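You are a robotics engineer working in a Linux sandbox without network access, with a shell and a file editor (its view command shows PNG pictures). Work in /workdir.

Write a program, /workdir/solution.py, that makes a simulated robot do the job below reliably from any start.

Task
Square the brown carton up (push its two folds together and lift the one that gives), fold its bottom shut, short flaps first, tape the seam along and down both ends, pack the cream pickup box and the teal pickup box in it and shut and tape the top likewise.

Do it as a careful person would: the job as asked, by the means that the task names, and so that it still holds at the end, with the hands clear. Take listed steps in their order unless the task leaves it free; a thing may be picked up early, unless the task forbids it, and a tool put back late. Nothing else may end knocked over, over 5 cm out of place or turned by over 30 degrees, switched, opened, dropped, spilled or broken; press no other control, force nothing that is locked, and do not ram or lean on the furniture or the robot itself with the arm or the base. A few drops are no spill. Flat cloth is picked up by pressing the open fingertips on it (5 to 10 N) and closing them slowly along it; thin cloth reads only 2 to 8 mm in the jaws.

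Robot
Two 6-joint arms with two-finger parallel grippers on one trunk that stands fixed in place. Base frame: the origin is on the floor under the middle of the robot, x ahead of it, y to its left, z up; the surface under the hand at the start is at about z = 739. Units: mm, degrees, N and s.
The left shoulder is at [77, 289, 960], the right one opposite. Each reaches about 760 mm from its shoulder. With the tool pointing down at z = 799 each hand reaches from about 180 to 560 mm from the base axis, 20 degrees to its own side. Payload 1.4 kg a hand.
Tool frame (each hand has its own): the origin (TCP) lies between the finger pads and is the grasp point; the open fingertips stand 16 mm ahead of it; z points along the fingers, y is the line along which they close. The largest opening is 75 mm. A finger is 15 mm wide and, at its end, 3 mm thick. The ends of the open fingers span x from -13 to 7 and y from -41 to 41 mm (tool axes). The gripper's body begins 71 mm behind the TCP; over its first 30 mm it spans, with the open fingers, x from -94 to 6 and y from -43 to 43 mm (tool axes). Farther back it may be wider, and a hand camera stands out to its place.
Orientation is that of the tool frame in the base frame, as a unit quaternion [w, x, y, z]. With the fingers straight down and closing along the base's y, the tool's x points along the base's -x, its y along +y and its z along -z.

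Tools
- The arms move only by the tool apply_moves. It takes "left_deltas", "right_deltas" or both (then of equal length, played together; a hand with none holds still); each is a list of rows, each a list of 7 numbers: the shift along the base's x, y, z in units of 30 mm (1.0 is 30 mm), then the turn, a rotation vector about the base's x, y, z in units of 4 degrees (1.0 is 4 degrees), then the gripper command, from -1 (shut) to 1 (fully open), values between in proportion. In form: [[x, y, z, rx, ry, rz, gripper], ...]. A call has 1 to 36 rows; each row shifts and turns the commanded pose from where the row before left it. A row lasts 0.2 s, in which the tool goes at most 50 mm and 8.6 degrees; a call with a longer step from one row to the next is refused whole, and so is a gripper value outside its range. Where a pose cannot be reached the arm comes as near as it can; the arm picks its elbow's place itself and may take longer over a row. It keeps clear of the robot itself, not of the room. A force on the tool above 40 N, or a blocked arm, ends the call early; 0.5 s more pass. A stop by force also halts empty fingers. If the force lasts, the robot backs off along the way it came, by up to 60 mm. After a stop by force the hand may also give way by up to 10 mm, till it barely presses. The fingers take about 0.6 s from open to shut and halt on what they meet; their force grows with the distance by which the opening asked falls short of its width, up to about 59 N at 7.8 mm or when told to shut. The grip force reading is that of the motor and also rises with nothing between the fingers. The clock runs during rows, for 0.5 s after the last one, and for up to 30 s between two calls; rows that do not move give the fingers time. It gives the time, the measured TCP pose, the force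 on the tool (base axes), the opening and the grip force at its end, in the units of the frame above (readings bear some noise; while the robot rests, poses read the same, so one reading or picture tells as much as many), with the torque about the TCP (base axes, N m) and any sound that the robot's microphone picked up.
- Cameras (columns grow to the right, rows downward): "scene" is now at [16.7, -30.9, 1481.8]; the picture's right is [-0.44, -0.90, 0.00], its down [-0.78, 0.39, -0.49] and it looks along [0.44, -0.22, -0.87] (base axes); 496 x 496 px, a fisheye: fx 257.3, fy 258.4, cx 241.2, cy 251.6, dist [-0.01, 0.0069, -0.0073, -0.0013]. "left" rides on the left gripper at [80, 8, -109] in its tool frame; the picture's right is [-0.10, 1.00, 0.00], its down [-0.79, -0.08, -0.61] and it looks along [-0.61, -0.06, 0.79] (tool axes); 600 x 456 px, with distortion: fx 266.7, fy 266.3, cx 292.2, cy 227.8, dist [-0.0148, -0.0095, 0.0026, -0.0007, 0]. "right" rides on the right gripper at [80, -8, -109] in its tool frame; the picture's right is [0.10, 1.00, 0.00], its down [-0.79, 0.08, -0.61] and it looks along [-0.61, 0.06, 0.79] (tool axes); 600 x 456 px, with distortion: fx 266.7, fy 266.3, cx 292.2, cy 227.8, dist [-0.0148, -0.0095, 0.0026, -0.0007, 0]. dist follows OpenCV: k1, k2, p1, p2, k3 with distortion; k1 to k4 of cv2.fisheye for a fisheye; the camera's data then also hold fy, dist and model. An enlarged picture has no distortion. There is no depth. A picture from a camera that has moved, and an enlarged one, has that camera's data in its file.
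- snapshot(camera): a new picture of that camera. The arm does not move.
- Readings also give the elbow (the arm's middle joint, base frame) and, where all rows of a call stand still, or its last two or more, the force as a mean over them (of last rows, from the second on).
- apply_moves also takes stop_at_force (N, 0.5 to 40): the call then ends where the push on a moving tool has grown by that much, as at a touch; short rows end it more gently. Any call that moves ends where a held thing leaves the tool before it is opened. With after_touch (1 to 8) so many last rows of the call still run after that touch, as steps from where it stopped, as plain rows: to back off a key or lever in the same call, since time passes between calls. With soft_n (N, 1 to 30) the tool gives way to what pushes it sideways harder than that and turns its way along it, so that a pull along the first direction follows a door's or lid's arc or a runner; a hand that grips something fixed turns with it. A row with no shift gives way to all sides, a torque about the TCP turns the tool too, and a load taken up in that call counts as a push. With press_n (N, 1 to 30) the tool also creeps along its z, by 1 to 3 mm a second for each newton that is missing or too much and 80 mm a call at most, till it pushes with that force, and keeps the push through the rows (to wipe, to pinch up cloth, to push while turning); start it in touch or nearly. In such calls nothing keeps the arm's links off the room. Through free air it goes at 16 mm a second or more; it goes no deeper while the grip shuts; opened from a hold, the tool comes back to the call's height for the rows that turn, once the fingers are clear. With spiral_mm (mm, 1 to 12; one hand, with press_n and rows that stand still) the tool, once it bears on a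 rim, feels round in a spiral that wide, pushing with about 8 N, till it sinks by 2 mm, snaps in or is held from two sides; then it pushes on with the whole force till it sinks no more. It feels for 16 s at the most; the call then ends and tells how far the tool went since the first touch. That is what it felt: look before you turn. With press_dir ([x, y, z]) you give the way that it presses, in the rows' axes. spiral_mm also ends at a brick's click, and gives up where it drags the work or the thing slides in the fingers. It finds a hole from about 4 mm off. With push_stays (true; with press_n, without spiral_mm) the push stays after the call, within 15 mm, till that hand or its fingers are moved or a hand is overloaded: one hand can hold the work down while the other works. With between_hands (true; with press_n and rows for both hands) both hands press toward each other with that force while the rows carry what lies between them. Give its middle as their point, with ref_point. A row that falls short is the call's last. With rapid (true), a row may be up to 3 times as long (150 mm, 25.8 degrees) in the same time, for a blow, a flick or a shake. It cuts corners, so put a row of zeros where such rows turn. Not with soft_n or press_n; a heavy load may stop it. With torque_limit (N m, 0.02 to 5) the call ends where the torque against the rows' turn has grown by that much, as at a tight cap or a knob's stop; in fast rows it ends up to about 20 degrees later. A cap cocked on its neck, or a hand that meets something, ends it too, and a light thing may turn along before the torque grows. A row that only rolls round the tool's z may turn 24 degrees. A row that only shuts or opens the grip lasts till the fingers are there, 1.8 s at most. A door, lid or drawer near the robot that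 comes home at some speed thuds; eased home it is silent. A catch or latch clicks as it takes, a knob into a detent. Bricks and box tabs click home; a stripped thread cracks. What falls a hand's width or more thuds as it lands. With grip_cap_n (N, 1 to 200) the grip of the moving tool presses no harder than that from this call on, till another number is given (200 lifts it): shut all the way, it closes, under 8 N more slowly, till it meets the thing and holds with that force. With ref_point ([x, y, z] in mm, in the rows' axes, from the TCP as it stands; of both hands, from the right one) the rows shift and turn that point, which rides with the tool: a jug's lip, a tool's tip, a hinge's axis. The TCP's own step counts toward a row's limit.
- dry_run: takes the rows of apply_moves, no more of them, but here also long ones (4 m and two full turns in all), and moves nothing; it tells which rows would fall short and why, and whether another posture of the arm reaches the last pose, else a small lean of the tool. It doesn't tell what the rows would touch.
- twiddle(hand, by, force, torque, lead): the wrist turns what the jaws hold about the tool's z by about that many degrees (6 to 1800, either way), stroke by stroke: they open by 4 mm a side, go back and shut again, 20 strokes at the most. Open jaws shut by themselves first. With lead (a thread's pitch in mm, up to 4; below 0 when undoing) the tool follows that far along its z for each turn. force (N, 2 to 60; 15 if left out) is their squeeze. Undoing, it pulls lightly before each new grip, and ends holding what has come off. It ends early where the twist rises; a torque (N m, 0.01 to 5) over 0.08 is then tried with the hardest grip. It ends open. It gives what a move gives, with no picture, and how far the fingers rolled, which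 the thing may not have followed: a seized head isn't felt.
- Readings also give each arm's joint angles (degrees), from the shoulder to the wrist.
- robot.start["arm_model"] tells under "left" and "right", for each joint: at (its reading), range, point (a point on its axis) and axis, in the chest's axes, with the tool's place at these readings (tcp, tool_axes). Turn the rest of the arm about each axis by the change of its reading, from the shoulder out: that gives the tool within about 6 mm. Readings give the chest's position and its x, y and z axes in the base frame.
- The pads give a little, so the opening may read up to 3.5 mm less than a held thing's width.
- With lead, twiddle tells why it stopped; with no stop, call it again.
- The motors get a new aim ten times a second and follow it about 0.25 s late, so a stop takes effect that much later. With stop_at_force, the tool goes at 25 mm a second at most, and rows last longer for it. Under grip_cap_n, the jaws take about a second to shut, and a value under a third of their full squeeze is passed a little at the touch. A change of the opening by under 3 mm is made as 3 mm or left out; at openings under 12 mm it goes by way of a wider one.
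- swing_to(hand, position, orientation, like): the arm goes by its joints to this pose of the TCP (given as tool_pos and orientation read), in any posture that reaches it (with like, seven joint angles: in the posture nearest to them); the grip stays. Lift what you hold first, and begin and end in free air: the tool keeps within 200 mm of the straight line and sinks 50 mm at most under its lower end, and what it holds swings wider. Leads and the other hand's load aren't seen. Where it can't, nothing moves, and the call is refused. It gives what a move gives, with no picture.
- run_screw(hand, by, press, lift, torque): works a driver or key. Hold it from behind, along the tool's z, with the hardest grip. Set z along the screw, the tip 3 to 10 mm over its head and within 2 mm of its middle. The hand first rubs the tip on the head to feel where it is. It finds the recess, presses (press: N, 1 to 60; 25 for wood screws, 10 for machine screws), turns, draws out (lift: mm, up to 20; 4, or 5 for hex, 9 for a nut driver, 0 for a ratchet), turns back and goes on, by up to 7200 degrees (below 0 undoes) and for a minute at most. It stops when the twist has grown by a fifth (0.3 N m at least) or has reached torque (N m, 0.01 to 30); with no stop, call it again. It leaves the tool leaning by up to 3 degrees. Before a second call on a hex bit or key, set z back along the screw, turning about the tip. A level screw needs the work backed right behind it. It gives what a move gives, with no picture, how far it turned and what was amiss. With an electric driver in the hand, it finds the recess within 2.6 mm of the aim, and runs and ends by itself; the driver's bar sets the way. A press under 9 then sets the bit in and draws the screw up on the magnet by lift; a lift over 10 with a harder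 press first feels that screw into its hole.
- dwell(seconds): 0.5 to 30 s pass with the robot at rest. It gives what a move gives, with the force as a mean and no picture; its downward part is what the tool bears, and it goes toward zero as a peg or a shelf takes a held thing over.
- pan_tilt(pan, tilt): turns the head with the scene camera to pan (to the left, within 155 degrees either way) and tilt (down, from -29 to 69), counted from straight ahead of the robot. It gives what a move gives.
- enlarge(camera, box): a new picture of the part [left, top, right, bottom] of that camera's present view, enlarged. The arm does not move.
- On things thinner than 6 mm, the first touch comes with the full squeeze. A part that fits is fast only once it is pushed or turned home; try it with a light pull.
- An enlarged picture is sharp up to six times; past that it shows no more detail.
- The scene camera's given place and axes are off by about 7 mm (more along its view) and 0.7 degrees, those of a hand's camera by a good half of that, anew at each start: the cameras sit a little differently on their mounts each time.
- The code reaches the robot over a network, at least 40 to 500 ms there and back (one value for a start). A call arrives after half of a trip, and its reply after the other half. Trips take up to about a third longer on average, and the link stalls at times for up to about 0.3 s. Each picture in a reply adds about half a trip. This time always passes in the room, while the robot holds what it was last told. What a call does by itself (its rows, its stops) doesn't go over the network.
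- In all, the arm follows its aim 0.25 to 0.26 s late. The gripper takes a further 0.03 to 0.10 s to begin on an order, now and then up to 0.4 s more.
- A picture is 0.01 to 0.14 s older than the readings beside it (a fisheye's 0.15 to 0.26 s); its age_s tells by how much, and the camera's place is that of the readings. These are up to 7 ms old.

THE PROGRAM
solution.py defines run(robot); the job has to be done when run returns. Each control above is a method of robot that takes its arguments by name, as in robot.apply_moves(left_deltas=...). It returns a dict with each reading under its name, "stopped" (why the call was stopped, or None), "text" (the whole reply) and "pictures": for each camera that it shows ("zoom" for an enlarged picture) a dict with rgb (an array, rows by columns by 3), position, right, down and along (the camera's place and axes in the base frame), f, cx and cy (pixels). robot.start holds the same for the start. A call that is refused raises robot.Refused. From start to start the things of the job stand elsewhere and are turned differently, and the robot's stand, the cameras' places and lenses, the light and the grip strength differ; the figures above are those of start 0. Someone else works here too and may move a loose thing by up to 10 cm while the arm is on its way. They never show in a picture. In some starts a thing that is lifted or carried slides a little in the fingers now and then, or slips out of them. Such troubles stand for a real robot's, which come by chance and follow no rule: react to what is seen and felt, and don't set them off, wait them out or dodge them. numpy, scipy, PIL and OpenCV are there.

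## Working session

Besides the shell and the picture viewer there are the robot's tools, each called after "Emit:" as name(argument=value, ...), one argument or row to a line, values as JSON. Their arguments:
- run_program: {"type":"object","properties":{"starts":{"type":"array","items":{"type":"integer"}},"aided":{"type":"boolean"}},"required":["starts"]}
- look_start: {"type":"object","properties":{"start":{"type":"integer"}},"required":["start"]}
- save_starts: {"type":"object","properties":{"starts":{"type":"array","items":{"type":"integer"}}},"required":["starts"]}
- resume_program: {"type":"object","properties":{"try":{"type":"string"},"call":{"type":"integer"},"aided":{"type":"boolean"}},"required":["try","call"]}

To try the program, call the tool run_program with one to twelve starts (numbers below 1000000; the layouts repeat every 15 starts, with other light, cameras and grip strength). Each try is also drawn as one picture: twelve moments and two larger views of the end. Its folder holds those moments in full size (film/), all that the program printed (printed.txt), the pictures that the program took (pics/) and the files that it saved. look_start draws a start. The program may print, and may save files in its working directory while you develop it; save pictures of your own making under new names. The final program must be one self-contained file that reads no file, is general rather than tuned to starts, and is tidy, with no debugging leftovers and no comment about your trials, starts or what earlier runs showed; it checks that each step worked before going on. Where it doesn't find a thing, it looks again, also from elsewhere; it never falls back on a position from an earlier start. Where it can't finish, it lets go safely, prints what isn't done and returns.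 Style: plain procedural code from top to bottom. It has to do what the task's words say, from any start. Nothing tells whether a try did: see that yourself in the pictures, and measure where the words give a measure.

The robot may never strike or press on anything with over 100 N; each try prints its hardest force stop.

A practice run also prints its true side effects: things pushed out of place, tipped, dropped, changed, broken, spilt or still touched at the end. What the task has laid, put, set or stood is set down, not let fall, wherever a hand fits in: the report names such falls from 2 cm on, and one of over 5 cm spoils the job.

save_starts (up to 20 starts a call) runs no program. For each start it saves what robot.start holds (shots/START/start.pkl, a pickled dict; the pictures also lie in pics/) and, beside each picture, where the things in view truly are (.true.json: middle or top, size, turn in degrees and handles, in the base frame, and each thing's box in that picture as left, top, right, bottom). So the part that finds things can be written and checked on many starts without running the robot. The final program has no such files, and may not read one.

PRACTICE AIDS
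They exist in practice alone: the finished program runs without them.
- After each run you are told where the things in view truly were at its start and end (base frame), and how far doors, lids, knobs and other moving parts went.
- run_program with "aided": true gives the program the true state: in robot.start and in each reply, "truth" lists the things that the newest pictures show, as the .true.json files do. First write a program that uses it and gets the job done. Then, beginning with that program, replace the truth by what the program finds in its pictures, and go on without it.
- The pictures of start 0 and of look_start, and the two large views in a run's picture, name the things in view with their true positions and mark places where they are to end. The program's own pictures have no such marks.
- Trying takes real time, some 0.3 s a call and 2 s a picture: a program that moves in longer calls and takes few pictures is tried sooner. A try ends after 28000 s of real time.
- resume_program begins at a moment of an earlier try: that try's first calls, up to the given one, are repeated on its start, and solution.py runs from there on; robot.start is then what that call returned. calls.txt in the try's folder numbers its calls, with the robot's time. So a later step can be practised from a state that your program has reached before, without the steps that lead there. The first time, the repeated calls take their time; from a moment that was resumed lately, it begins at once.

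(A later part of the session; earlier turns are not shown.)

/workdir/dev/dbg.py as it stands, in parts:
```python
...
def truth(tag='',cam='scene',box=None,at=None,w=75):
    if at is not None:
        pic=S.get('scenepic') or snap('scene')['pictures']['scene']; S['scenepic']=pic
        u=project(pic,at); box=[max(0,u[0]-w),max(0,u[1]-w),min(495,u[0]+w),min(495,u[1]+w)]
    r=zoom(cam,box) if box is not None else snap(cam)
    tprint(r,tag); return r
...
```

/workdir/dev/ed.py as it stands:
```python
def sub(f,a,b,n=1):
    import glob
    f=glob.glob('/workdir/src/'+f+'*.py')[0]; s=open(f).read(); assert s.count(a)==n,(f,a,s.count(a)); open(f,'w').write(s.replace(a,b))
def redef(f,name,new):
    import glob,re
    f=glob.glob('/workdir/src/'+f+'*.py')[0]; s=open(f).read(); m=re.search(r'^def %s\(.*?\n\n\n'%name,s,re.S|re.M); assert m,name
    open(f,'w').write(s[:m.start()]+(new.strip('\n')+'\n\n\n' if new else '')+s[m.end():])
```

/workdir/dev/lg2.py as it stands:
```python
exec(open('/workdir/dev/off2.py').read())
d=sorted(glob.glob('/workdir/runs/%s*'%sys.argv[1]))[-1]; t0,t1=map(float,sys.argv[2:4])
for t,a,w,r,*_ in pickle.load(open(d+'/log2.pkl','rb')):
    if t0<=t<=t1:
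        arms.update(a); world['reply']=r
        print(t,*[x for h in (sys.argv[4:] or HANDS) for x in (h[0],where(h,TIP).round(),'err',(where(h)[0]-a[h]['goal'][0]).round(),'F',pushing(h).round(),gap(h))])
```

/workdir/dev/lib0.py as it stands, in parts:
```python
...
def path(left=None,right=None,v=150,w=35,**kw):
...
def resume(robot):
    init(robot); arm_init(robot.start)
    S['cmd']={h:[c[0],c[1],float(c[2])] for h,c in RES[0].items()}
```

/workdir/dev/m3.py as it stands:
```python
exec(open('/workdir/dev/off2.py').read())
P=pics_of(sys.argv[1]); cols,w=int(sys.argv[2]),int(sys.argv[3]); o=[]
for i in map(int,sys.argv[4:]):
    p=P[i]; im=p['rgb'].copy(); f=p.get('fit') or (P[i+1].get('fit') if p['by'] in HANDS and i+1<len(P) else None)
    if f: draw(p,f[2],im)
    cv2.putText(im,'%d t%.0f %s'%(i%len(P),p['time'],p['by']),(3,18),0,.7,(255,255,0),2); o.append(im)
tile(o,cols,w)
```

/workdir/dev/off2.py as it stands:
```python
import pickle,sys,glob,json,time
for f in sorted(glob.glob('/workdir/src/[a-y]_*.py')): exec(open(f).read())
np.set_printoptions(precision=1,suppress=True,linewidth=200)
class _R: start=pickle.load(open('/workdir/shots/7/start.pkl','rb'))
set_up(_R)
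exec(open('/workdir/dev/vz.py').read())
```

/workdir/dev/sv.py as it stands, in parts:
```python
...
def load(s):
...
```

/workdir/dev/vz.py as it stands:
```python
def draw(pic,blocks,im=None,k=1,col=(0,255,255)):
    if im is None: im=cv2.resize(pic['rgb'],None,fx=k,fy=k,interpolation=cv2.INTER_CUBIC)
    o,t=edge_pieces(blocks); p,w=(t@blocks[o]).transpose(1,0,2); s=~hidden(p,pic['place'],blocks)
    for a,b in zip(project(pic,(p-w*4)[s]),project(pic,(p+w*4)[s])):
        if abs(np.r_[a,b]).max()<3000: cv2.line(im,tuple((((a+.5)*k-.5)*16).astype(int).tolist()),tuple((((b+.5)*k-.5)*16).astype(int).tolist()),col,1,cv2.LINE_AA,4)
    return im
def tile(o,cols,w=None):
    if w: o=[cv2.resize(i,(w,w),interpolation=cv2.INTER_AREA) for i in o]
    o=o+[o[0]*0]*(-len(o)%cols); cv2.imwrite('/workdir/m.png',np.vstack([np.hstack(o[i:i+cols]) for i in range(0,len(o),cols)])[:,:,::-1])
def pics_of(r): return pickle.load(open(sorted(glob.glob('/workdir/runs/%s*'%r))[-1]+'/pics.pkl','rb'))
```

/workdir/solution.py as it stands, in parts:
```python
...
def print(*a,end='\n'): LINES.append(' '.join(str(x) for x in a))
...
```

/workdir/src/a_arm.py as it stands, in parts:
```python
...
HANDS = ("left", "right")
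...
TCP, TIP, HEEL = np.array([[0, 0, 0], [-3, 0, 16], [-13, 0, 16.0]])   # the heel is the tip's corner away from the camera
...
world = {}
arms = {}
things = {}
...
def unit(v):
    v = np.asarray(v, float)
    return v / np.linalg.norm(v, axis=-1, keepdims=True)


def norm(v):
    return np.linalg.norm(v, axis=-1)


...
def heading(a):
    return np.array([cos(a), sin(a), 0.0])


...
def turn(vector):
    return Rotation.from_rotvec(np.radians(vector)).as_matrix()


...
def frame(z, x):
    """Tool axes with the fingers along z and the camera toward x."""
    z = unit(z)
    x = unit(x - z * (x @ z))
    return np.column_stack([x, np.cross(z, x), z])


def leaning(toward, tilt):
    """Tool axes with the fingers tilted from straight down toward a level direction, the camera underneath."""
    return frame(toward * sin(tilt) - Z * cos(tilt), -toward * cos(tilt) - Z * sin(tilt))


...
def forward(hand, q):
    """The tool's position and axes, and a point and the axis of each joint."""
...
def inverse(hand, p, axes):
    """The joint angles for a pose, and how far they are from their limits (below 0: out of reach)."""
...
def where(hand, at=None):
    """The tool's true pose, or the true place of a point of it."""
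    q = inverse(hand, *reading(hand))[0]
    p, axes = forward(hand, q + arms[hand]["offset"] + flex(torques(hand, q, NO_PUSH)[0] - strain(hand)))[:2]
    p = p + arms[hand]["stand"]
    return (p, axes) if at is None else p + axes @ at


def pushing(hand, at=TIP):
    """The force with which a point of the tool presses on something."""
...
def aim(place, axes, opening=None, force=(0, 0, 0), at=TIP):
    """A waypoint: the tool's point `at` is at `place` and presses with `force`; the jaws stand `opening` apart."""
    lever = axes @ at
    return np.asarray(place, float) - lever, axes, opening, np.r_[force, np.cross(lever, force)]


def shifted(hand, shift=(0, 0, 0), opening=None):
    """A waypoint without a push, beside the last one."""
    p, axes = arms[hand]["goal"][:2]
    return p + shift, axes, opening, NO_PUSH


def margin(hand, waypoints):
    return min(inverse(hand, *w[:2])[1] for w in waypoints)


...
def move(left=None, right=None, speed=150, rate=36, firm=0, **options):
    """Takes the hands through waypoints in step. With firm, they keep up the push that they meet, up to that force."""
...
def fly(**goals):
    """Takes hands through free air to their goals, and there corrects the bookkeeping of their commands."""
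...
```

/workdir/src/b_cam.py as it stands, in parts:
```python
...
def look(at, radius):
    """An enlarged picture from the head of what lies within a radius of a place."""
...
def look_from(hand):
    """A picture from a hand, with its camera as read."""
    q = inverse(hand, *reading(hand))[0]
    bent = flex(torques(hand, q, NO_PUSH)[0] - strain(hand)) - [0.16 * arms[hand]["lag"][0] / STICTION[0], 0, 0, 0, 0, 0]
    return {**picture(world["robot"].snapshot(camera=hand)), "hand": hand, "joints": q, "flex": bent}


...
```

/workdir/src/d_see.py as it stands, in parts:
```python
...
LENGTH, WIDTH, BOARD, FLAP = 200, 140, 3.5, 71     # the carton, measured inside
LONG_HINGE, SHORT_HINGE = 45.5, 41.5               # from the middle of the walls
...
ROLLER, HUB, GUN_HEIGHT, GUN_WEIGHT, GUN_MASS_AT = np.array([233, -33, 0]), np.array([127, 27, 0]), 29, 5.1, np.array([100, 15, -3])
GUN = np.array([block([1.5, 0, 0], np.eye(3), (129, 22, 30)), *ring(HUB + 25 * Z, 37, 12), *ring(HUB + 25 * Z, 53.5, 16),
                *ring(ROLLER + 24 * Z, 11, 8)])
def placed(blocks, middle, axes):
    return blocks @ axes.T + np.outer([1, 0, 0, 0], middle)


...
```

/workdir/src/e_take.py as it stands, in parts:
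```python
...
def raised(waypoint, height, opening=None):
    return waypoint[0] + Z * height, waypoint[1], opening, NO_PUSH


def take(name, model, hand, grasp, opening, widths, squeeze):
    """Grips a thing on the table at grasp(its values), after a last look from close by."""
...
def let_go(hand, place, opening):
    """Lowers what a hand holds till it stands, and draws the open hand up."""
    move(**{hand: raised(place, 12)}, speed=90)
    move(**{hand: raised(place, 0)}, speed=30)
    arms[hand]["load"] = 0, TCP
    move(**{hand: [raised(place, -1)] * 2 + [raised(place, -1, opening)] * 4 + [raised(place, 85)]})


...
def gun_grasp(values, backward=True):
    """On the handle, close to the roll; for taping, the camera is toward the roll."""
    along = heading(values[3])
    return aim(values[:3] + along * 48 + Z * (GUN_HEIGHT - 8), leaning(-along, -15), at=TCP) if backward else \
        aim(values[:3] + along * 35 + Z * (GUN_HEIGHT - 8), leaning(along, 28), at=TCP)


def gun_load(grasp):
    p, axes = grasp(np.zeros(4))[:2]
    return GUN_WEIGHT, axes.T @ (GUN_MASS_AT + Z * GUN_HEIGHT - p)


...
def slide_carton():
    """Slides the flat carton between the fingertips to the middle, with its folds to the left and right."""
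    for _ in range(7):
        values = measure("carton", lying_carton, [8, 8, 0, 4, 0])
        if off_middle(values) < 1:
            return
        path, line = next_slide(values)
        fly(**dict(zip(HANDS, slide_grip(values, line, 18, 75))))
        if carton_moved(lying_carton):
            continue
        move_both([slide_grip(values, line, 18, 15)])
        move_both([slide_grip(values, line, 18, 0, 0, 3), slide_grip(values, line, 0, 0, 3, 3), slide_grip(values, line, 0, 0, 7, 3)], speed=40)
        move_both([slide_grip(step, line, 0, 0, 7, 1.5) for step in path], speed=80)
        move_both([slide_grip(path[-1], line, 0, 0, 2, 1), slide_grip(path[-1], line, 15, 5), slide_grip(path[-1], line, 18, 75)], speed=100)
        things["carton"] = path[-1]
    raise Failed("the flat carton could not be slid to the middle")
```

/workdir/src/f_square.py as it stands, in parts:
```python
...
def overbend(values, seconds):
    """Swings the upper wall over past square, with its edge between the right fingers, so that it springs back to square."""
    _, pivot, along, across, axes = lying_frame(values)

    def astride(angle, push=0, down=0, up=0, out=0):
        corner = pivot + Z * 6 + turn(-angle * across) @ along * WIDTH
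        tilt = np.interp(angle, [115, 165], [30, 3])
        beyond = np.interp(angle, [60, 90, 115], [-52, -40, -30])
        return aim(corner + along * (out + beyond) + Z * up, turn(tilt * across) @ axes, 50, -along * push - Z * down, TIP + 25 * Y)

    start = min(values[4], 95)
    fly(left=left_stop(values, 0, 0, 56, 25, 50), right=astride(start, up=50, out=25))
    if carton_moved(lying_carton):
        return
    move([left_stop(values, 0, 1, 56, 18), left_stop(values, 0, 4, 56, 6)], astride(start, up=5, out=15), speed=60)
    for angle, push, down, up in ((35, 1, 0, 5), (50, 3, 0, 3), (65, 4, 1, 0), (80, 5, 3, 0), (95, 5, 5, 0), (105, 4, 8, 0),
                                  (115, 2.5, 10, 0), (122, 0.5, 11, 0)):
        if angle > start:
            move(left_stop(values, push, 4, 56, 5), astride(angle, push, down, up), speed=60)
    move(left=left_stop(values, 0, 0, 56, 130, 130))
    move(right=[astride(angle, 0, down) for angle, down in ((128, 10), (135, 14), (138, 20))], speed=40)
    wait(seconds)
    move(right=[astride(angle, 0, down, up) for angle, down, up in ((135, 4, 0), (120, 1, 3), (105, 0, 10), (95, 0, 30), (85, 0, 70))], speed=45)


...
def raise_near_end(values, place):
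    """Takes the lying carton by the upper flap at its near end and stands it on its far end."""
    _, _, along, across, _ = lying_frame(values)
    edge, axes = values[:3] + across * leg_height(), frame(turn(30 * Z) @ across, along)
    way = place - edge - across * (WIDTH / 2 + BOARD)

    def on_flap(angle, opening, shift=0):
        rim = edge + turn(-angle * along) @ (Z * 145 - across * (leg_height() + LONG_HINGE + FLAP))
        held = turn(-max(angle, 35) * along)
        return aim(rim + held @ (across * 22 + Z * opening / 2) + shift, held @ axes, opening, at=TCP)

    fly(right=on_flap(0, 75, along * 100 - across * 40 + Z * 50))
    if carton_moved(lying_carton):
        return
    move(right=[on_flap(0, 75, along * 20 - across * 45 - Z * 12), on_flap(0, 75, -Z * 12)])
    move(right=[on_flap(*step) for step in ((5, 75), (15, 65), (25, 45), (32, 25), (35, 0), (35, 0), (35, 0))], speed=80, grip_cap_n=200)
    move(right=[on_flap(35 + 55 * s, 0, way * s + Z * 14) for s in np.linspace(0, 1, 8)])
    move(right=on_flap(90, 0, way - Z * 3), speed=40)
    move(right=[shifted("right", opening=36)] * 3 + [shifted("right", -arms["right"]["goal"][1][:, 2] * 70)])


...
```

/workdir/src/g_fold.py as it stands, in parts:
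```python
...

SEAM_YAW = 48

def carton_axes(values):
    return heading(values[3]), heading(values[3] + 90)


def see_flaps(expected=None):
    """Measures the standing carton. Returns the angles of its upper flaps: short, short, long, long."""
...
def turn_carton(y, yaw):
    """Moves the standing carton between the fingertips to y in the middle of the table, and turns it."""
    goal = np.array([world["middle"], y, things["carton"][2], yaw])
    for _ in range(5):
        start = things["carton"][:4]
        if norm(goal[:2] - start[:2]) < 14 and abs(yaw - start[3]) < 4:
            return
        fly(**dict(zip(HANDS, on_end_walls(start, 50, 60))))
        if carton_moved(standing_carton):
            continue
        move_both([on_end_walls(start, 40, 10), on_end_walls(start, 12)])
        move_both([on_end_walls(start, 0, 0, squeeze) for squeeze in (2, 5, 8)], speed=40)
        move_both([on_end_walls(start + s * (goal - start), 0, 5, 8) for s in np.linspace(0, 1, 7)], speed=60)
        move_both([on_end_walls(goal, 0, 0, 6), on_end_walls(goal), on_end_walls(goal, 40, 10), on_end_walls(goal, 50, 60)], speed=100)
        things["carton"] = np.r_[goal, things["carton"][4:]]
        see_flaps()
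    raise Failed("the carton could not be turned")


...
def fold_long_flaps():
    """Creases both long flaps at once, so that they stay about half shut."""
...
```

```bash
cd /workdir/dev; python3 lg2.py 054 230 252; python3 lg2.py 054 315 325;  python3 lg2.py 054 346 355; python3 m3.py 054 3 450 8 14 20
```

```text
230.1 l [423. 174. 729.] err [-1. 13.  2.] F [ 1. -7. -8.] 0.0 r [ 434. -159.  779.] err [0. 1. 0.] F [ 0.  0. -0.] 50.1
231.5 l [423. 173. 729.] err [-1. 13.  2.] F [ 1. -8. -9.] 0.0 r [ 432. -125.  806.] err [-1.  4. -1.] F [0. 0. 0.] 50.4
232.7 l [423. 171. 729.] err [-1. 11.  1.] F [ 1. -9. -7.] 0.0 r [432. -99. 832.] err [-0.  6. -0.] F [0. 2. 1.] 50.4
233.8 l [424. 170. 729.] err [ 0. 10.  1.] F [ 0. -9. -7.] 0.0 r [432. -70. 850.] err [1. 6. 1.] F [ 0.  3. -2.] 50.7
235.1 l [424. 170. 729.] err [ 0. 10.  1.] F [  1. -10.  -7.] 0.0 r [434. -53. 860.] err [ 4. -6. -0.] F [-0.  7. -6.] 53.4
236.2 l [424. 170. 728.] err [ 0. 10.  1.] F [  1. -10.  -7.] 0.0 r [432. -21. 862.] err [ 3. -4.  1.] F [-0.  6. -7.] 60.9
237.7 l [424. 170. 728.] err [ 0. 10.  1.] F [ 1. -9. -7.] 0.0 r [432.  13. 862.] err [ 2. 10.  5.] F [ 0.  2. -7.] 57.9
238.7 l [424. 170. 728.] err [ 0. 10.  1.] F [ 0. -7. -7.] 0.0 r [431.  40. 852.] err [ 3. 17.  3.] F [-0. -1. -9.] 54.3
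239.8 l [424. 169. 729.] err [-0.  0.  0.] F [0. 0. 0.] 0.0 r [423.  37. 827.] err [ 0. -0.  0.] F [0. 0. 0.] 51.0
241.6 l [420. 283. 853.] err [ 0. -2. -5.] F [-1.  1.  2.] 0.0 r [423.  37. 827.] err [-0.  0. -0.] F [0. 0. 0.] 51.3
243.4 l [420. 283. 853.] err [ 0. -2. -5.] F [-1.  1.  2.] 0.0 r [422.  38. 836.] err [ -5. -27.  16.] F [ -1.   2. -28.] 51.3
315.2 l [410. 161. 900.] err [-0. -2. -5.] F [-2.  2.  3.] 0.0 r [ 415. -154.  902.] err [-0.  2. -3.] F [ 0. -1.  1.] 0.0
317.8 l [410. 126. 847.] err [-1.  1.  2.] F [ 0. -1. -1.] 0.0 r [ 413. -115.  844.] err [-2.  3. -1.] F [ 0. -1.  1.] 0.0
319.2 l [409. 110. 846.] err [-2. -3.  1.] F [ 0. -7. -1.] 0.0 r [ 410. -101.  843.] err [-4.  5. -2.] F [0. 6. 1.] 0.0
322.4 l [474. 135. 849.] err [-4.  2. -1.] F [-5. -7. -1.] 0.0 r [342. -32. 852.] err [ 5. -0.  2.] F [4. 5. 1.] 0.0
324.7 l [512. 172. 904.] err [-0.  2. -1.] F [ 0. -0. -1.] 0.0 r [303. -68. 905.] err [ 0.  0. -0.] F [ 1.  0. -1.] 0.0
346.8 l [504. 177. 904.] err [ 0.  2. -1.] F [ 0. -0. -1.] 0.0 r [320. -82. 902.] err [-1.  3. -3.] F [-2. -2.  3.] 0.0
349.4 l [479. 146. 842.] err [-3.  3. -4.] F [ 0. -1. -1.] 0.0 r [339. -54. 842.] err [-4. -0. -3.] F [ 1.  0. -0.] 0.0
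350.8 l [469. 133. 845.] err [-6. -1. -0.] F [-4. -7. -1.] 0.0 r [350. -44. 846.] err [-0.  1.  0.] F [ 5.  7. -2.] 0.0
352.7 l [475. 136. 847.] err [-4.  3. -2.] F [-5. -7.  0.] 0.0 r [342. -32. 852.] err [5. 0. 2.] F [4. 5. 1.] 0.0
```

View /workdir/m.png

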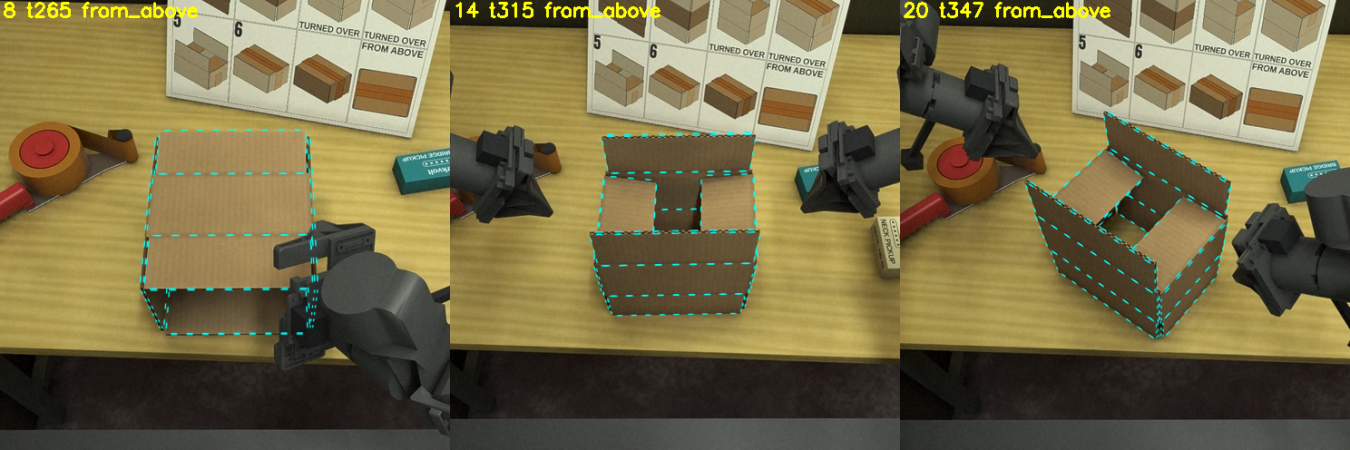

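```bash
cd /workdir/dev; ls -t f*.py; cat f3.py f4.py; cat gt.py hm.py; ls ../runs | tail -32 | tr '\n' ' '
```

```text
f7.py
f6.py
f5.py
f4.py
f3.py
f2.py
f1.py
fake2.py
fl.py
fake.py
def main(robot):
    resume(robot); move(right=shifted('right',Z*80)); park('right'); D=[]
    move(left=shifted('left',[-110,20,100]))
    q0=np.array([10,15,65,25,-35,0.]); Q=[]
    for j,vals in ((0,(-30,-20,-10,0,10,20,30,10)),(1,(-15,0,15,30,40,15)),(2,(22,26,30,35,42,50,65,80,95,65)),(3,(-60,-30,0,25,50,75,25)),(4,(-80,-70,-55,-35,0,35,70,-35)),(5,(-100,-60,-30,0,30,60,100,0))):
        for x in vals: q=q0.copy(); q[j]=x; Q.append(q)
    Q+=[(5,q2,q3,105-q2-q3,q5,-18) for q5 in(-72,-40) for q2,q3 in ((10,90),(25,65),(33,50),(38,42),(46,25))]
    for q in Q:
        w=posture('left',q); low=(w[0]+w[1]@ROL)
        if low[2]<900: print('!! low',q,low)
        move(left=by_joints('left',w),speed=200,rate=42); r=robot.snapshot(camera='scene'); D.append((LOG[-1],[t for t in r['truth'] if 'gun' in t['name']]))
    pickle.dump(D,open('sweep.pkl','wb'))
import time
def main(robot):
    set_up(robot); t=time.process_time(); V=calibrate()
    print('cpu',round(time.process_time()-t),'t',world['reply']['time'],world['head error'],len(world['cloud']))
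    for h in HANDS: print(arms[h]['offset'],arms[h]['stand'])
    pickle.dump((V,arms,{k:world[k] for k in('wide','cloud','head error','chest')},TR,robot.start.get('truth')),open('cal.pkl','wb')); _log()
exec(open('/workdir/dev/off2.py').read())
d=sorted(glob.glob('/workdir/runs/%s*'%sys.argv[1]))[-1]; P=pickle.load(open(d+'/pics.pkl','rb'))
for i in map(int,sys.argv[2:]):
    T=P[i]['truth']; g=T['red tape gun']; C=T['brown carton']; s=heading(C['yaw']+180); v=np.cross(Z,s); c=np.array(C['centre'])-v*71.7+Z*49+s*1.6
    R=P[i]['hands']['left'][1]@frame(np.array([sin(15),0,-cos(15)]),X).T; H=np.array(g['handles'][0]); a=R@[93.2,17.4,0]; b=g['centre']-H
    R=turn(np.degrees(np.cross(unit(a),unit(b))))@R; B=np.array([s,v,Z])
    print(i,'roller',B@(H+R@[233,-33,0]-c),'blade',B@(H+R@[222,-7.5,0]-c),'axis',B@R[:,2]*57)
def hand_points(hand,g=0):
    P=[]
    for t in np.linspace(0,1,9):
        for x in np.linspace(-13-72*t,7-7*t,5):
            for sd in(-1,1): P+=[(x,sd*(g/2+3+25*t),16-81*t),(x,sd*g/2,16-81*t)]
    P+=[(x,y,z) for x in np.linspace(-94,6,6) for y in np.linspace(-43,43,5) for z in(-71,-86,-101)]
    P+=[(-44+31*cos(a),31*sin(a),z) for a in range(0,360,45) for z in range(-200,-100,20)]
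    P+=[(x,0,-109+z) for x in range(-10,80,10) for z in(-4,4)]
    P+=[np.array([80,8*SIDE[hand],-109])+turn(-38*Y)@[a,b,c] for a in(-13,13) for b in(-13,13) for c in(-13,13)]
    return np.array(P,float)
def arm_points(hand,w,g=0):
    P=w[0]+hand_points(hand,g)@w[1].T; J=forward(hand,inverse(hand,*w[:2])[0])[2]
    L=np.vstack([np.linspace(J[i],J[i+1],8) for i in(1,2,3)])
    return np.vstack([P]+[L+36*d for d in np.r_[np.eye(3),-np.eye(3)]])
030_start7 031_start7 032_start7 033_start7 034_start7 035_start7 036_start13 036_start2 036_start7 037_start7 038_start7 039_start7 040_start7 041_start7 042_start7 043_start7 044_start7 045_start7 046_start7 047_start7 048_start7 049_start7 050_start0 050_start1 050_start2 050_start7 051_start7 052_start11 052_start12 052_start7 053_start12 054_start12 
```

```bash
cd /workdir/dev; python3 - <<'E'
exec(open('/workdir/dev/off2.py').read())
for r in ('046','047','048'):
    try:
        P=pics_of(r); print(r,[(i,p.get('by'),round(p['time'])) for i,p in enumerate(P) if p.get('by') in HANDS],len(P))
    except Exception as e: print(r,e)
E
tail -n 30 ../runs/047*/printed.txt | cut -c1-150; tail -n 16 ../runs/048*/printed.txt | cut -c1-150
```

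```text
046 [] 22
047 [] 27
048 [] 14
3 [-119.   -2.  -26.] [2. 2. 0.]  T (-116, -30, 0, 2.5) bbf=85 fbf=86 lbf=93 lw=87 rbf=92 C [379  91 854] yaw -156.0 tilt 90
4 [-119.   -1.  -10.] [ 2.  2. -0.]  T (-116, -15, 0, 2.5) bbf=85 fbf=86 lbf=93 lw=87 rbf=92 C [379  91 854] yaw -156.0 tilt 90
5 [-115.   -3.    6.] [ 2. -0. -2.]  T (-116, -5, 0, 1.5) bbf=85 fbf=86 lbf=93 lw=87 rbf=92 C [379  91 854] yaw -156.0 tilt 90
6 [-100.   -2.   24.] [ 0. -0. -1.]  T (-100, 16, 0, 0) bbf=85 fbf=86 lbf=93 lw=87 rbf=92 C [379  91 854] yaw -156.0 tilt 90
7 [-84.   1.  16.] [-1.  1.  0.]  T (-85, 16, 0) bbf=85 fbf=86 lbf=93 lw=87 rbf=92 C [379  91 854] yaw -156.0 tilt 90
  !! heard: rip
8 [-89.   1.  16.] [  1.  -1. -10.]  T (-85, 13, 0, 0, 9) bbf=87 fbf=87 lbf=93 lw=87 rbf=92 C [380  91 854] yaw -156.0 tilt 90
  !! heard: rip
9 [-74.  -1.  15.] [ 0.  1. -8.]  T (-60, 12, 5, 0, 9) bbf=88 btf=3 fbf=88 lbf=93 lw=87 rbf=92 C [380  90 854] yaw -156.0 tilt 90
  !! heard: rip, rip
10 [-8.  1. 13.] [ 0.  1. -9.]  T (0, 11, 20, 0, 9) bbf=88 fbf=88 lbf=93 lw=87 rbf=92 C [380  90 854] yaw -156.0 tilt 90
  !! heard: rip, rip, rip
11 [84.  2. 11.] [ 1.  0. -8.]  T (88, 9, 45, 0, 8) bbf=88 fbf=88 lbf=93 lw=87 rbf=92 C [380  90 854] yaw -156.0 tilt 90
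t237 r [345.  67. 914.] [ 1.  2. -9.]12 [89.  8. 15.] [ 0. -1.  0.]  T (90, 9, 50) bbf=88 fbf=88 lbf=93 lw=87 rbf=92 C [380  91 854] yaw -156.0 tilt 9
13 [127.   6.  17.] [ 0. -1.  0.]  T (125, 8, 50) bbf=88 fbf=88 lbf=93 lw=87 rbf=92 C [380  91 854] yaw -156.0 tilt 90
  !! heard: rip
14 [123.   1.  -9.] [-0. -0. -2.]  T (122, -30, 50) bbf=88 fbf=88 lbf=93 lw=87 rbf=92 C [379  91 854] yaw -156.0 tilt 90
15 [119.  -0.  -9.] [-3. -1. -3.]  T (114, -30, 50, -2.5) bbf=88 fbf=88 lbf=93 lw=87 rbf=92 C [379  91 854] yaw -156.0 tilt 90
16 [116.  -1.  -9.] [-5.  0. -8.]  T (114, -45, 50, -2.5) bbf=88 fbf=88 lbf=93 lw=87 rbf=92 C [379  91 854] yaw -156.0 tilt 90
17 [115.  -1. -10.] [ -6.  -0. -13.]  T (114, -60, 50, -2.5) bbf=88 fbf=88 lbf=93 lw=87 rbf=92 C [379  91 854] yaw -156.0 tilt 90
18 [115.  -1. -10.] [-10.  -1. -14.]  T (114, -60, 50, -6) bbf=88 fbf=88 lbf=93 lw=87 rbf=92 C [378  91 854] yaw -155.0 tilt 90
19 [114.   4. -10.] [-8. -3. -8.]  T (114, -45, 50, -6) bbf=88 fbf=88 lbf=93 lw=87 rbf=92 C [374  92 854] yaw -154.0 tilt 90
20 [113.   6.  -9.] [-7. -3. -3.]  T (114, -30, 50, -6) bbf=88 fbf=88 lbf=93 lw=87 rbf=92 C [370  91 854] yaw -152.0 tilt 90
21 [110.   2. -11.] [-10.  -1. -14.]  T (114, -62, 50, -6) bbf=88 fbf=88 lbf=93 lw=87 rbf=92 C [370  91 854] yaw -152.0 tilt 90
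22 [108.   7. -11.] [-2. -1. -9.]  T (114, -62, 50, 0) bbf=88 fbf=88 lbf=93 lw=87 rbf=92 C [370  92 854] yaw -152.0 tilt 90
23 [105.   5.  -8.] [  1.  -3. -12.]  T (125, -75, 35) bbf=88 fbf=88 lbf=93 lw=87 rbf=92 C [370  91 854] yaw -152.0 tilt 90
24 [129.  -4. -67.] [-0. -0. -2.]  T (125, -90, 25) bbf=88 fbf=88 lbf=93 lw=87 rbf=92 C [370  89 854] yaw -152.0 tilt 90
  !! heard: snap
25 [154.  -1. -96.] [-1. -1. -2.]  T (135, -110, 25) bbf=88 fbf=88 lbf=93 lw=87 rbf=92 C [370  89 854] yaw -152.0 tilt 90
26 [152.   2.  48.] [-1.  0. -1.]  T (150, 40, 25) bbf=88 fbf=88 lbf=93 lw=87 rbf=92 C [370  89 854] yaw -152.0 tilt 90
(90, 25, 50) [ -0.8 -23.3  13.6] [ -0.8 -23.1  13.7] 51.1 [-0.2, 0.0, 960.0] [1.0, 0.0, 0.0002]
(105, 25, 50) [ -6.4 -26.2  11.8] [ -6.4 -26.2  11.6] 42.6 [-0.2, 0.0, 960.0] [1.0, 0.0, 0.0002]
!!! reach (0, 'left', 0, array([  0.,  63.,  21.,  41., -73., -17.])) [('run', 493), ('main', 514)]
(122, 25, 50) [-16.7 -29.4   8.3] [-16.5 -29.6   8.2] 25.1 [-0.2, 0.0, 960.0] [1.0, 0.0, 0.0002]
(90, 25, 50) [ -0.8 -23.   12.2] [ -0.8 -22.8  12.5] 50.3 [-0.2, 0.0, 960.0] [1.0, 0.0, 0.0002]
!!! reach (0, 'left', 0, array([  0.,  63.,  21.,  41., -73., -17.])) [('run', 493), ('main', 514)]
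(122, 25, 50) [-17.1 -29.    8.8] [-17.1 -29.    8.7] 23.8 [-0.2, 0.0, 960.0] [1.0, 0.0, 0.0002]
!!! reach (-12, 'left', 0, array([ -0.,  58.,  21.,  47., -69.,  -1.])) [('run', 493), ('main', 514)]
(170, 25, 35) [-15.5 -24.8   7.4] [-15.3 -24.9   7.1] 18.2 [-0.2, 0.0, 960.0] [1.0, 0.0, 0.0002]
!!! reach (-3, 'left', 0, array([ -1.,  58.,  21.,  47., -69.,  -2.])) [('run', 493), ('main', 514)]
(150, 25, 35) [-12.8 -26.6   9.9] [-11.8 -25.7   9.5] 30.8 [-0.2, 0.0, 960.0] [1.0, 0.0, 0.0002]
```

```bash
cd /workdir/dev; sed -n '/^def main/,$p' ../runs/047*/solution.py | cut -c1-330; head -8 ../runs/047*/printed.txt | cut -c1-150; sed -n '/^def main/,$p' ../runs/040*/solution.py | cut -c1-300;  python3 - <<'E'
exec(open('/workdir/dev/off2.py').read())
import os
for r in ('038','039','040','041','042','043','044','045'):
    print(r,[os.path.basename(f) for f in glob.glob('/workdir/runs/%s*/pics/*left.png'%r)])
P=pics_of('047'); tile([P[i]['rgb'] for i in (2,9,11,17,24,26)],3,500)
E
```

```text
def main(robot):
    resume(robot); c=np.array([398,38,898.]); s=heading(25.5); v=heading(115.5); n=heading(115); P=np.array([418,31,900.])
    def g(x,z,lean,fx=0,fz=0,y=4): return gun(c+s*x+Z*z+v*y,s,lean,s*fx-Z*fz)
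    def pr(w):
        d=where('left',ROL)-c; print(len(PICS),np.array([d@s,d@v,d[2]]).round(),pushing('left',ROL).round(),end=''); truth(w,c+s*w[0]*.8,110)
    def go(*ws):
        for w in ws: move(left=g(*w),speed=40); pr(w)
    go((-116,-52,0,6),(-116,-45,0,6),(-116,-45,0,2.5),(-116,-30,0,2.5),(-116,-15,0,2.5),(-116,-5,0,1.5),(-100,16,0,0),(-85,16,0),(-85,13,0,0,9),(-60,12,5,0,9))
    move(right=[flat_back(P+Z*15,n,0),flat_back(P+Z*30-v*120,n,0)],speed=80)
    go((0,11,20,0,9),(88,9,45,0,8))
    P=c-s*40-Z*4
    move(right=[flat_back(P+Z*30,n,0),flat_back(P,n,0),flat_back(P,n,12)],speed=80); show('right')
    go((90,9,50),(125,8,50),(122,-30,50),(114,-30,50,-2.5),(114,-45,50,-2.5),(114,-60,50,-2.5),(114,-60,50,-6),(114,-45,50,-6),(114,-30,50,-6),(114,-62,50,-6),(114,-62,50,0),(125,-75,35),(125,-90,25),(135,-110,25),(150,40,25))
0 [-120.   -6.  -39.] [ 7.  1. -3.]  T (-116, -52, 0, 6) bbf=85 fbf=86 lbf=93 lw=87 rbf=92 C [379  91 854] yaw -156.0 tilt 90
  !! heard: rip
1 [-120.   -3.  -39.] [5. 4. 1.]  T (-116, -45, 0, 6) bbf=85 fbf=86 lbf=93 lw=87 rbf=92 C [379  91 854] yaw -156.0 tilt 90
2 [-120.   -3.  -35.] [ 4. -0. -2.]  T (-116, -45, 0, 2.5) bbf=85 fbf=86 lbf=93 lw=87 rbf=92 C [379  91 854] yaw -156.0 tilt 90
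3 [-119.   -2.  -26.] [2. 2. 0.]  T (-116, -30, 0, 2.5) bbf=85 fbf=86 lbf=93 lw=87 rbf=92 C [379  91 854] yaw -156.0 tilt 90
4 [-119.   -1.  -10.] [ 2.  2. -0.]  T (-116, -15, 0, 2.5) bbf=85 fbf=86 lbf=93 lw=87 rbf=92 C [379  91 854] yaw -156.0 tilt 90
5 [-115.   -3.    6.] [ 2. -0. -2.]  T (-116, -5, 0, 1.5) bbf=85 fbf=86 lbf=93 lw=87 rbf=92 C [379  91 854] yaw -156.0 tilt 90
6 [-100.   -2.   24.] [ 0. -0. -1.]  T (-100, 16, 0, 0) bbf=85 fbf=86 lbf=93 lw=87 rbf=92 C [379  91 854] yaw -156.0 tilt 90
def main(robot):
    resume(robot); c=np.array([403,32,903.]); s=heading(26); v=heading(116)
    takegun(np.array([323,488,767.])+turn(Z*-29)@[-22,-6,0],-28)
    def g(x,z,lean,fx=0,fz=0): return gun(c+s*x+Z*z,s,lean,s*fx-Z*fz)
    def pr(w):
        show('left',at=ROL); truth(w,c-s*40,170); t=TR['red tape gun']; print('     H',t['handles'][0],where('left',GA.T@-GRIP).round(),t['centre'],where('left',GA.T@([93,17,0]-GRIP)).round(),[k for k in world['seen'] if 'tape' in k])
    move(left=by_joints('left',gun(c-s*60+v*170+Z*60,s,20))+[g(-140,50,10)],speed=120); pr('above')
    move(left=g(-135,-50,0),speed=80); pr('before')
    for w in ((-116,-50,0,3),(-116,-25,0,3),(-116,0,0,3),(-110,14,0,2,2),(-95,18,0,0,4),(-80,12,0,0,8)):
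        move(left=g(*w),speed=40); pr(w)
038 []
039 ['172_left.png', '174_left.png', '176_left.png']
040 []
041 []
042 []
043 []
044 []
045 []
```

View /workdir/m.png

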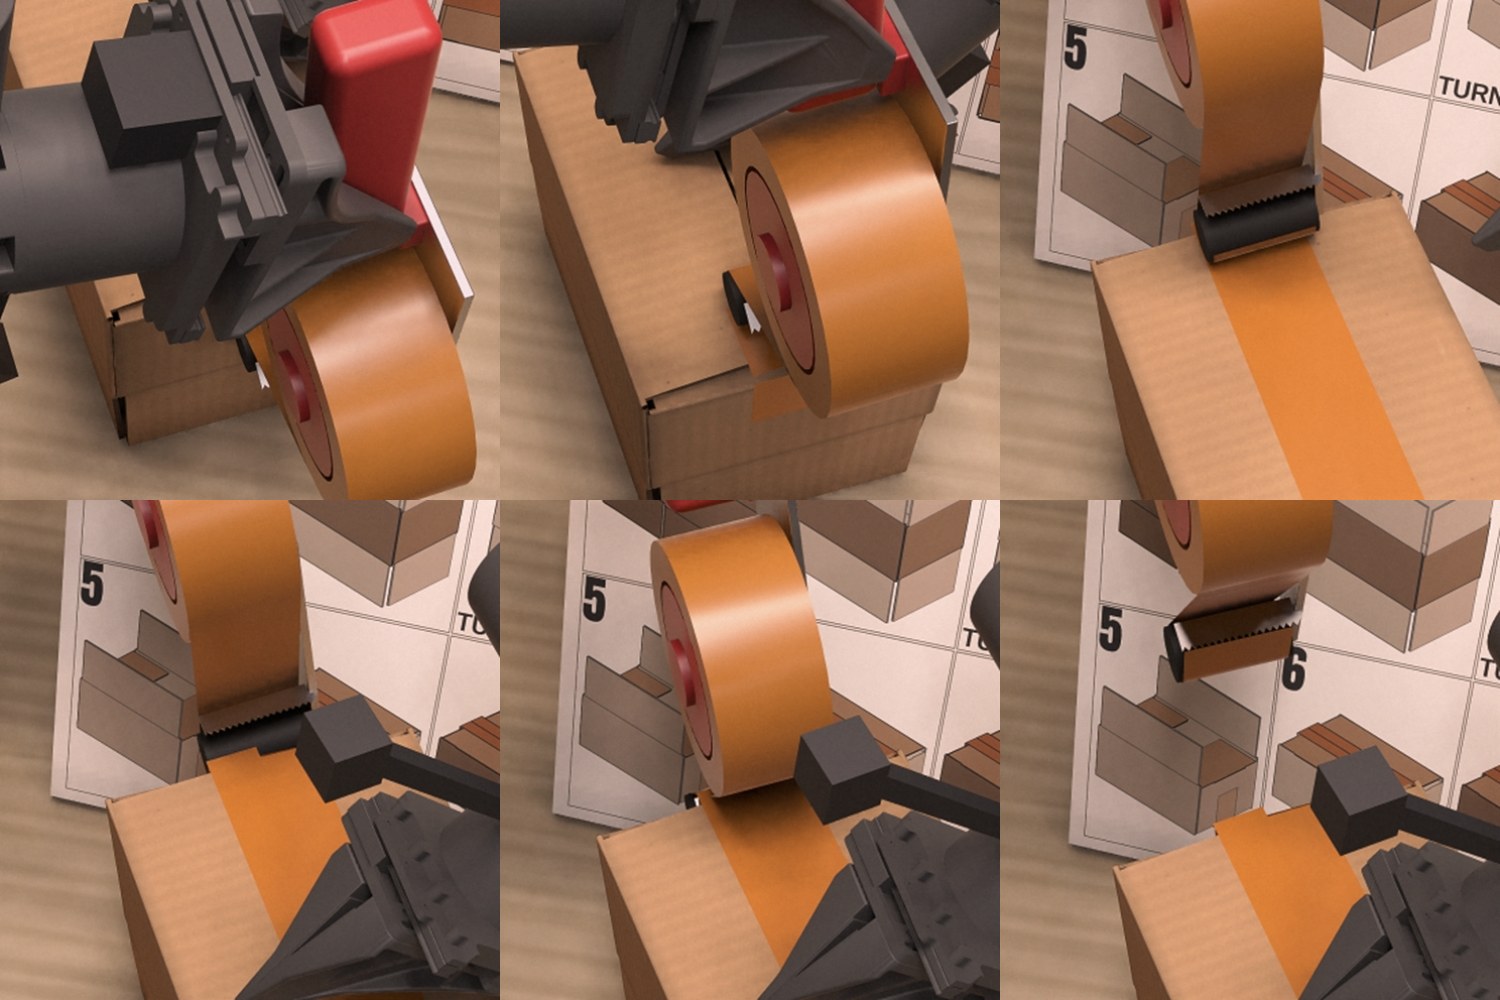

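```bash
cd /workdir/dev; python3 - <<'E'
exec(open('/workdir/dev/off2.py').read())
a=cv2.imread('/workdir/runs/039_start7/pics/174_left.png')[:,:,::-1]
V=pickle.load(open('/workdir/runs/050_start7/cal.pkl','rb'))[0]
P=pics_of('047')
b=cv2.resize(V[0]['rgb'],(912,912),interpolation=cv2.INTER_CUBIC)[:456,300:900]
tile([a,b],2)
E
```

```text
(no output)
```

View /workdir/m.png

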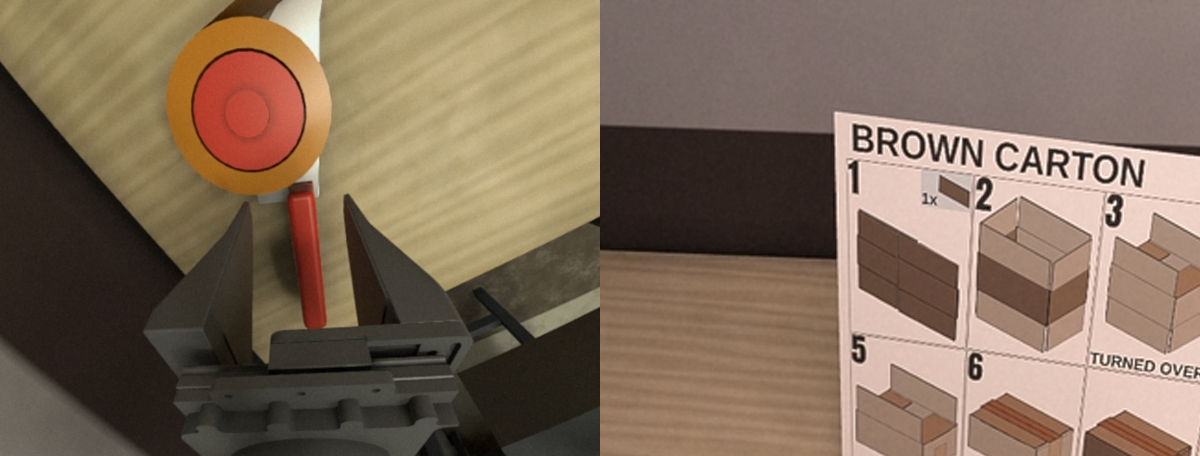

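```bash
cd /workdir/dev; python3 - <<'E'
from ed import *
sub('e','''[raised(place, -1, opening)] * 4 + [raised(place, 85)]})''','''[raised(place, -1, opening)] * 4})
    move(**{hand: raised(place, 85)}, grip_cap_n=200)''')
sub('f','''(105, 4, 8, 0),
                                  (115, 2.5, 10, 0), (122, 0.5, 11, 0)):''','''(105, 3, 7, 0),
                                  (114, 1, 8, 0)):''')
sub('f','((128, 10), (135, 14), (138, 20))','((122, 9), (130, 10), (135, 13))')
sub('f',', speed=80, grip_cap_n=200)',', speed=80)')
sub('f','[1][:, 2] * 70)]','[1][:, 2] * 45)]')
sub('g','''    goal = np.array([world["middle"], y, things["carton"][2], yaw])
    for _ in range(5):
        start = things["carton"][:4]
        if norm(goal[:2] - start[:2]) < 14 and abs(yaw - start[3]) < 4:
''','''    for attempt in range(6):
        start = things["carton"][:4]
        goal = np.array([world["middle"], y, start[2], yaw + np.clip(yaw - start[3], -6, 6)])
        if norm(goal[:2] - start[:2]) < 18 + 2 * attempt and abs(yaw - start[3]) < 4 + attempt:
''')
open('/workdir/src/h_tape.py','w').write('''# ---------------------------------------------------------------- taping

FINGER_BACK = HEEL + 40 * unit([-72, 0, -81])
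ROLLER_RADIUS = 12
WALL = LENGTH / 2 + BOARD + ROLLER_RADIUS    # from the carton's middle to the roller's when that is on an end wall


def seam_middle(values):
    return values[:3] + Z * (LONG_HINGE + BOARD)


def on_seam(values, along_by, up, push=0, aside=0):
    """The slanted backs of the right fingers, lying level across the seam."""
    along, across = carton_axes(values)
    spot = seam_middle(values) + along * along_by
    options = [frame(leaning(heading(a), 46)[:, 2], Z) for a in range(100, 141, 4)]
    axes = max(options, key=lambda option: margin("right", [aim(spot + Z * 30, option, at=FINGER_BACK)]))
    return aim(spot + Z * up - across * aside, axes, 0, -Z * push, FINGER_BACK)


def hold_shut():
    """Presses both long flaps flat with the right hand, and leaves it there."""
    values = things["carton"]
    fly(right=on_seam(values, 10, 80, aside=70))
    move(right=on_seam(values, 10, 70))
    move(right=[on_seam(values, 10, up, push) for up, push in ((45, 2), (30, 6), (15, 10), (3, 13), (2, 17))], speed=30)


def in_hand(values):
    """The gun's place and axes in the tool frame, for its shift and its turn between the fingers."""
    p, axes = gun_grasp(np.array([0, 0, -GUN_HEIGHT, 0]))[:2]
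    held = turn(values[3] * Y) @ axes.T
    return values[:3] - held @ p, held


def roller_in_hand():
    place, axes = in_hand(things["held gun"])
    return place + axes @ ROLLER


def held_gun(values):
    return placed(placed(GUN, *in_hand(values)), *where("left"))


def rolling(values, along_by, up, lean, forth=0, down=0, aside=0):
    """The gun's roller at a place counted from the seam's middle, with the handle leaning forward."""
    along, across = carton_axes(values)
    axes = turn(lean * across) @ np.column_stack([-Z, -along, across]) @ in_hand(things["held gun"])[1].T
    return aim(seam_middle(values) + along * along_by + Z * up + across * aside, axes, 0, along * forth - Z * down, roller_in_hand())


def take_gun():
    take("gun", lying_gun, "left", gun_grasp, 52, (17, 26), 200)
    arms["left"]["load"], things["held gun"] = gun_load(gun_grasp), np.zeros(4)
    move(left=shifted("left", Z * 150), speed=80)
    fly(left=rolling(things["carton"], -60, 50, 25, aside=150))


def put_gun_down():
    fly(left=raised(gun_grasp(things["gun"]), 150))
    let_go("left", gun_grasp(things["gun"]), 52)


''')
E
cat > t3.py <<'E'
exec(open('/workdir/dev/off2.py').read())
things['held gun']=np.zeros(4)
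def rep(tag,h,ws):
    Q=np.array([inverse(h,*p[:2])[0] for p in ws]); print(tag,h,round(margin(h,ws)),Q.min(0).round(),Q.max(0).round())
for x in (350,410):
  for z in (116,47):
    print(x,z); v=np.array([x,50,735+z,48,90.])
    rep('hold','right',[on_seam(v,10,80,0,70),on_seam(v,10,70),on_seam(v,10,0),on_seam(v,10,30,0,110)])
    rep('hold2','right',[on_seam(v,-45,30),on_seam(v,-45,0)])
    rep('pre','left',[rolling(v,-60,50,25,aside=150),rolling(v,-140,40,8)])
    rep('near','left',[rolling(v,-140,-55,0),rolling(v,-116,-55,0),rolling(v,-100,16,0)])
    rep('far','left',[rolling(v,88,10,45),rolling(v,135,10,52),rolling(v,116,-50,55),rolling(v,150,50,35)])
E
python3 t3.py
```

```text
350 116
hold right -1 [23. 40. 46. 57. 45. 75.] [36. 57. 77. 89. 46. 93.]
hold2 right 27 [35. 30. 92. 51. 46. 91.] [35. 33. 96. 57. 46. 91.]
pre left 33 [-70. -55. 115.   7. -25. -19.] [-22. -15. 131.  29.  25. -15.]
near left 41 [-76. -16. 121. -15.  26. -10.] [-69.  -8. 134.   2.  33.  -8.]
far left 23 [  6.   6.  97. -28. -65. -38.] [ 12.  24. 115.   8. -57. -17.]
350 47
hold right 6 [24. 47. 48. 52. 44. 70.] [36. 64. 77. 82. 46. 88.]
hold2 right 33 [35. 39. 95. 44. 46. 85.] [35. 43. 96. 49. 46. 85.]
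pre left 25 [-70. -63. 130.  -9. -25. -19.] [-22. -14. 148.  19.  25. -15.]
near left 31 [-76. -13. 135. -35.  26. -10.] [-69.   1. 144. -15.  33.  -8.]
far left 23 [  6.  10. 110. -42. -65. -38.] [ 12.  35. 124.  -7. -57. -17.]
410 116
hold right -14 [21. 49. 21. 58. 46. 82.] [32. 70. 64. 96. 46. 99.]
hold2 right 25 [30. 40. 77. 57. 46. 90.] [30. 42. 81. 63. 46. 90.]
pre left 46 [-59. -42. 111.   4. -34. -17.] [-14. -10. 129.  20.  14. -12.]
near left 46 [-66. -10. 117. -18.  16.  -6.] [-58.  -3. 129.  -1.  23.  -4.]
far left 25 [  5.  18.  80. -23. -63. -39.] [ 11.  35. 100.  11. -56. -18.]
410 47
hold right -11 [21. 55. 21. 54. 45. 77.] [32. 78. 64. 92. 46. 93.]
hold2 right 31 [30. 48. 79. 52. 46. 85.] [30. 51. 81. 57. 46. 85.]
pre left 29 [-59. -46. 125. -12. -34. -17.] [-14.  -8. 146.   6.  14. -12.]
near left 36 [-66.  -7. 130. -36.  16.  -6.] [-58.   5. 139. -18.  23.  -4.]
far left 25 [  5.  22.  94. -35. -63. -39.] [ 11.  44. 109.  -4. -56. -18.]
```

```bash
cd /workdir/dev; python3 - <<'E'
from ed import *
redef('h','on_seam','''
def on_seam(values, along_by, up, push=0, aside=0):
    """The slanted backs of the right fingers, lying level across the seam."""
    spot = seam_middle(values) + heading(values[3]) * along_by + heading(-70) * aside + Z * up
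    return aim(spot, frame(leaning(heading(100 - aside / 8), 46)[:, 2], Z), 0, -Z * push, FINGER_BACK)
''')
sub('g','SEAM_YAW = 48','FOR_TAPING = 25, 48    # the y and the yaw at which both arms reach all along the seam')
E
sed -i 's/\[x,50,735/[x,25,735/' t3.py; python3 t3.py | grep -E "hold |far|^[34]"
cat > f8.py <<'E'
def pr(w):
    v=things['carton']; s,a=carton_axes(v); c=seam_middle(v); B=np.array([s,a,Z]); d=where('left',roller_in_hand())-c
    print(len(PICS),w,(B@d).round(),(B@pushing('left',roller_in_hand())).round()); truth('',c+s*np.clip(w[0],-100,100)*.8,120); LINES[-2:]=[' '.join(LINES[-2:])]
def go(*ws):
    for w in ws: move(left=rolling(things['carton'],*w),speed=40); pr(w)
def main(robot):
    resume(robot); turn_carton(*FOR_TAPING); fold_long_flaps(); hold_shut(); see_flaps([92,92,85,85]); take_gun()
    for w in ((-60,50,25,0,0,150),(-60,50,25,0,0,60),(-100,40,20)):
        go(w); p=look(held_gun(np.zeros(4))[10,0],170); PICS[-1]['fit']=(0,0,held_gun(np.zeros(4)))
    look_from('left'); PICS[-1]['fit']=(0,0,held_gun(np.zeros(4)))
E
grep -n "30[67]\.[0-9] s" ../runs/054*/calls.txt
```

```text
350 116
hold right -6 [ 20.  14.  98.  23.  41. 122.] [ 35.  26. 114.  38.  41. 124.]
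far left 27 [  2.   6.  98. -31. -61. -40.] [  9.  24. 116.   6. -53. -19.]
350 47
hold right -6 [ 20.  20. 107.   9.  41. 122.] [ 35.  35. 121.  23.  41. 124.]
far left 27 [  2.   9. 112. -45. -61. -40.] [  9.  34. 125. -10. -53. -19.]
410 116
hold right 0 [ 17.  27.  80.  33.  42. 118.] [ 30.  37.  97.  47.  42. 118.]
far left 28 [  1.  18.  82. -25. -60. -41.] [  8.  35. 100.   8. -52. -20.]
410 47
hold right 0 [ 17.  31.  90.  21.  42. 118.] [ 30.  44. 103.  34.  42. 118.]
far left 28 [  1.  22.  95. -38. -60. -41.] [  8.  43. 109.  -7. -52. -20.]
168:168 306.4 s apply_moves
169:169 306.4 s enlarge
```

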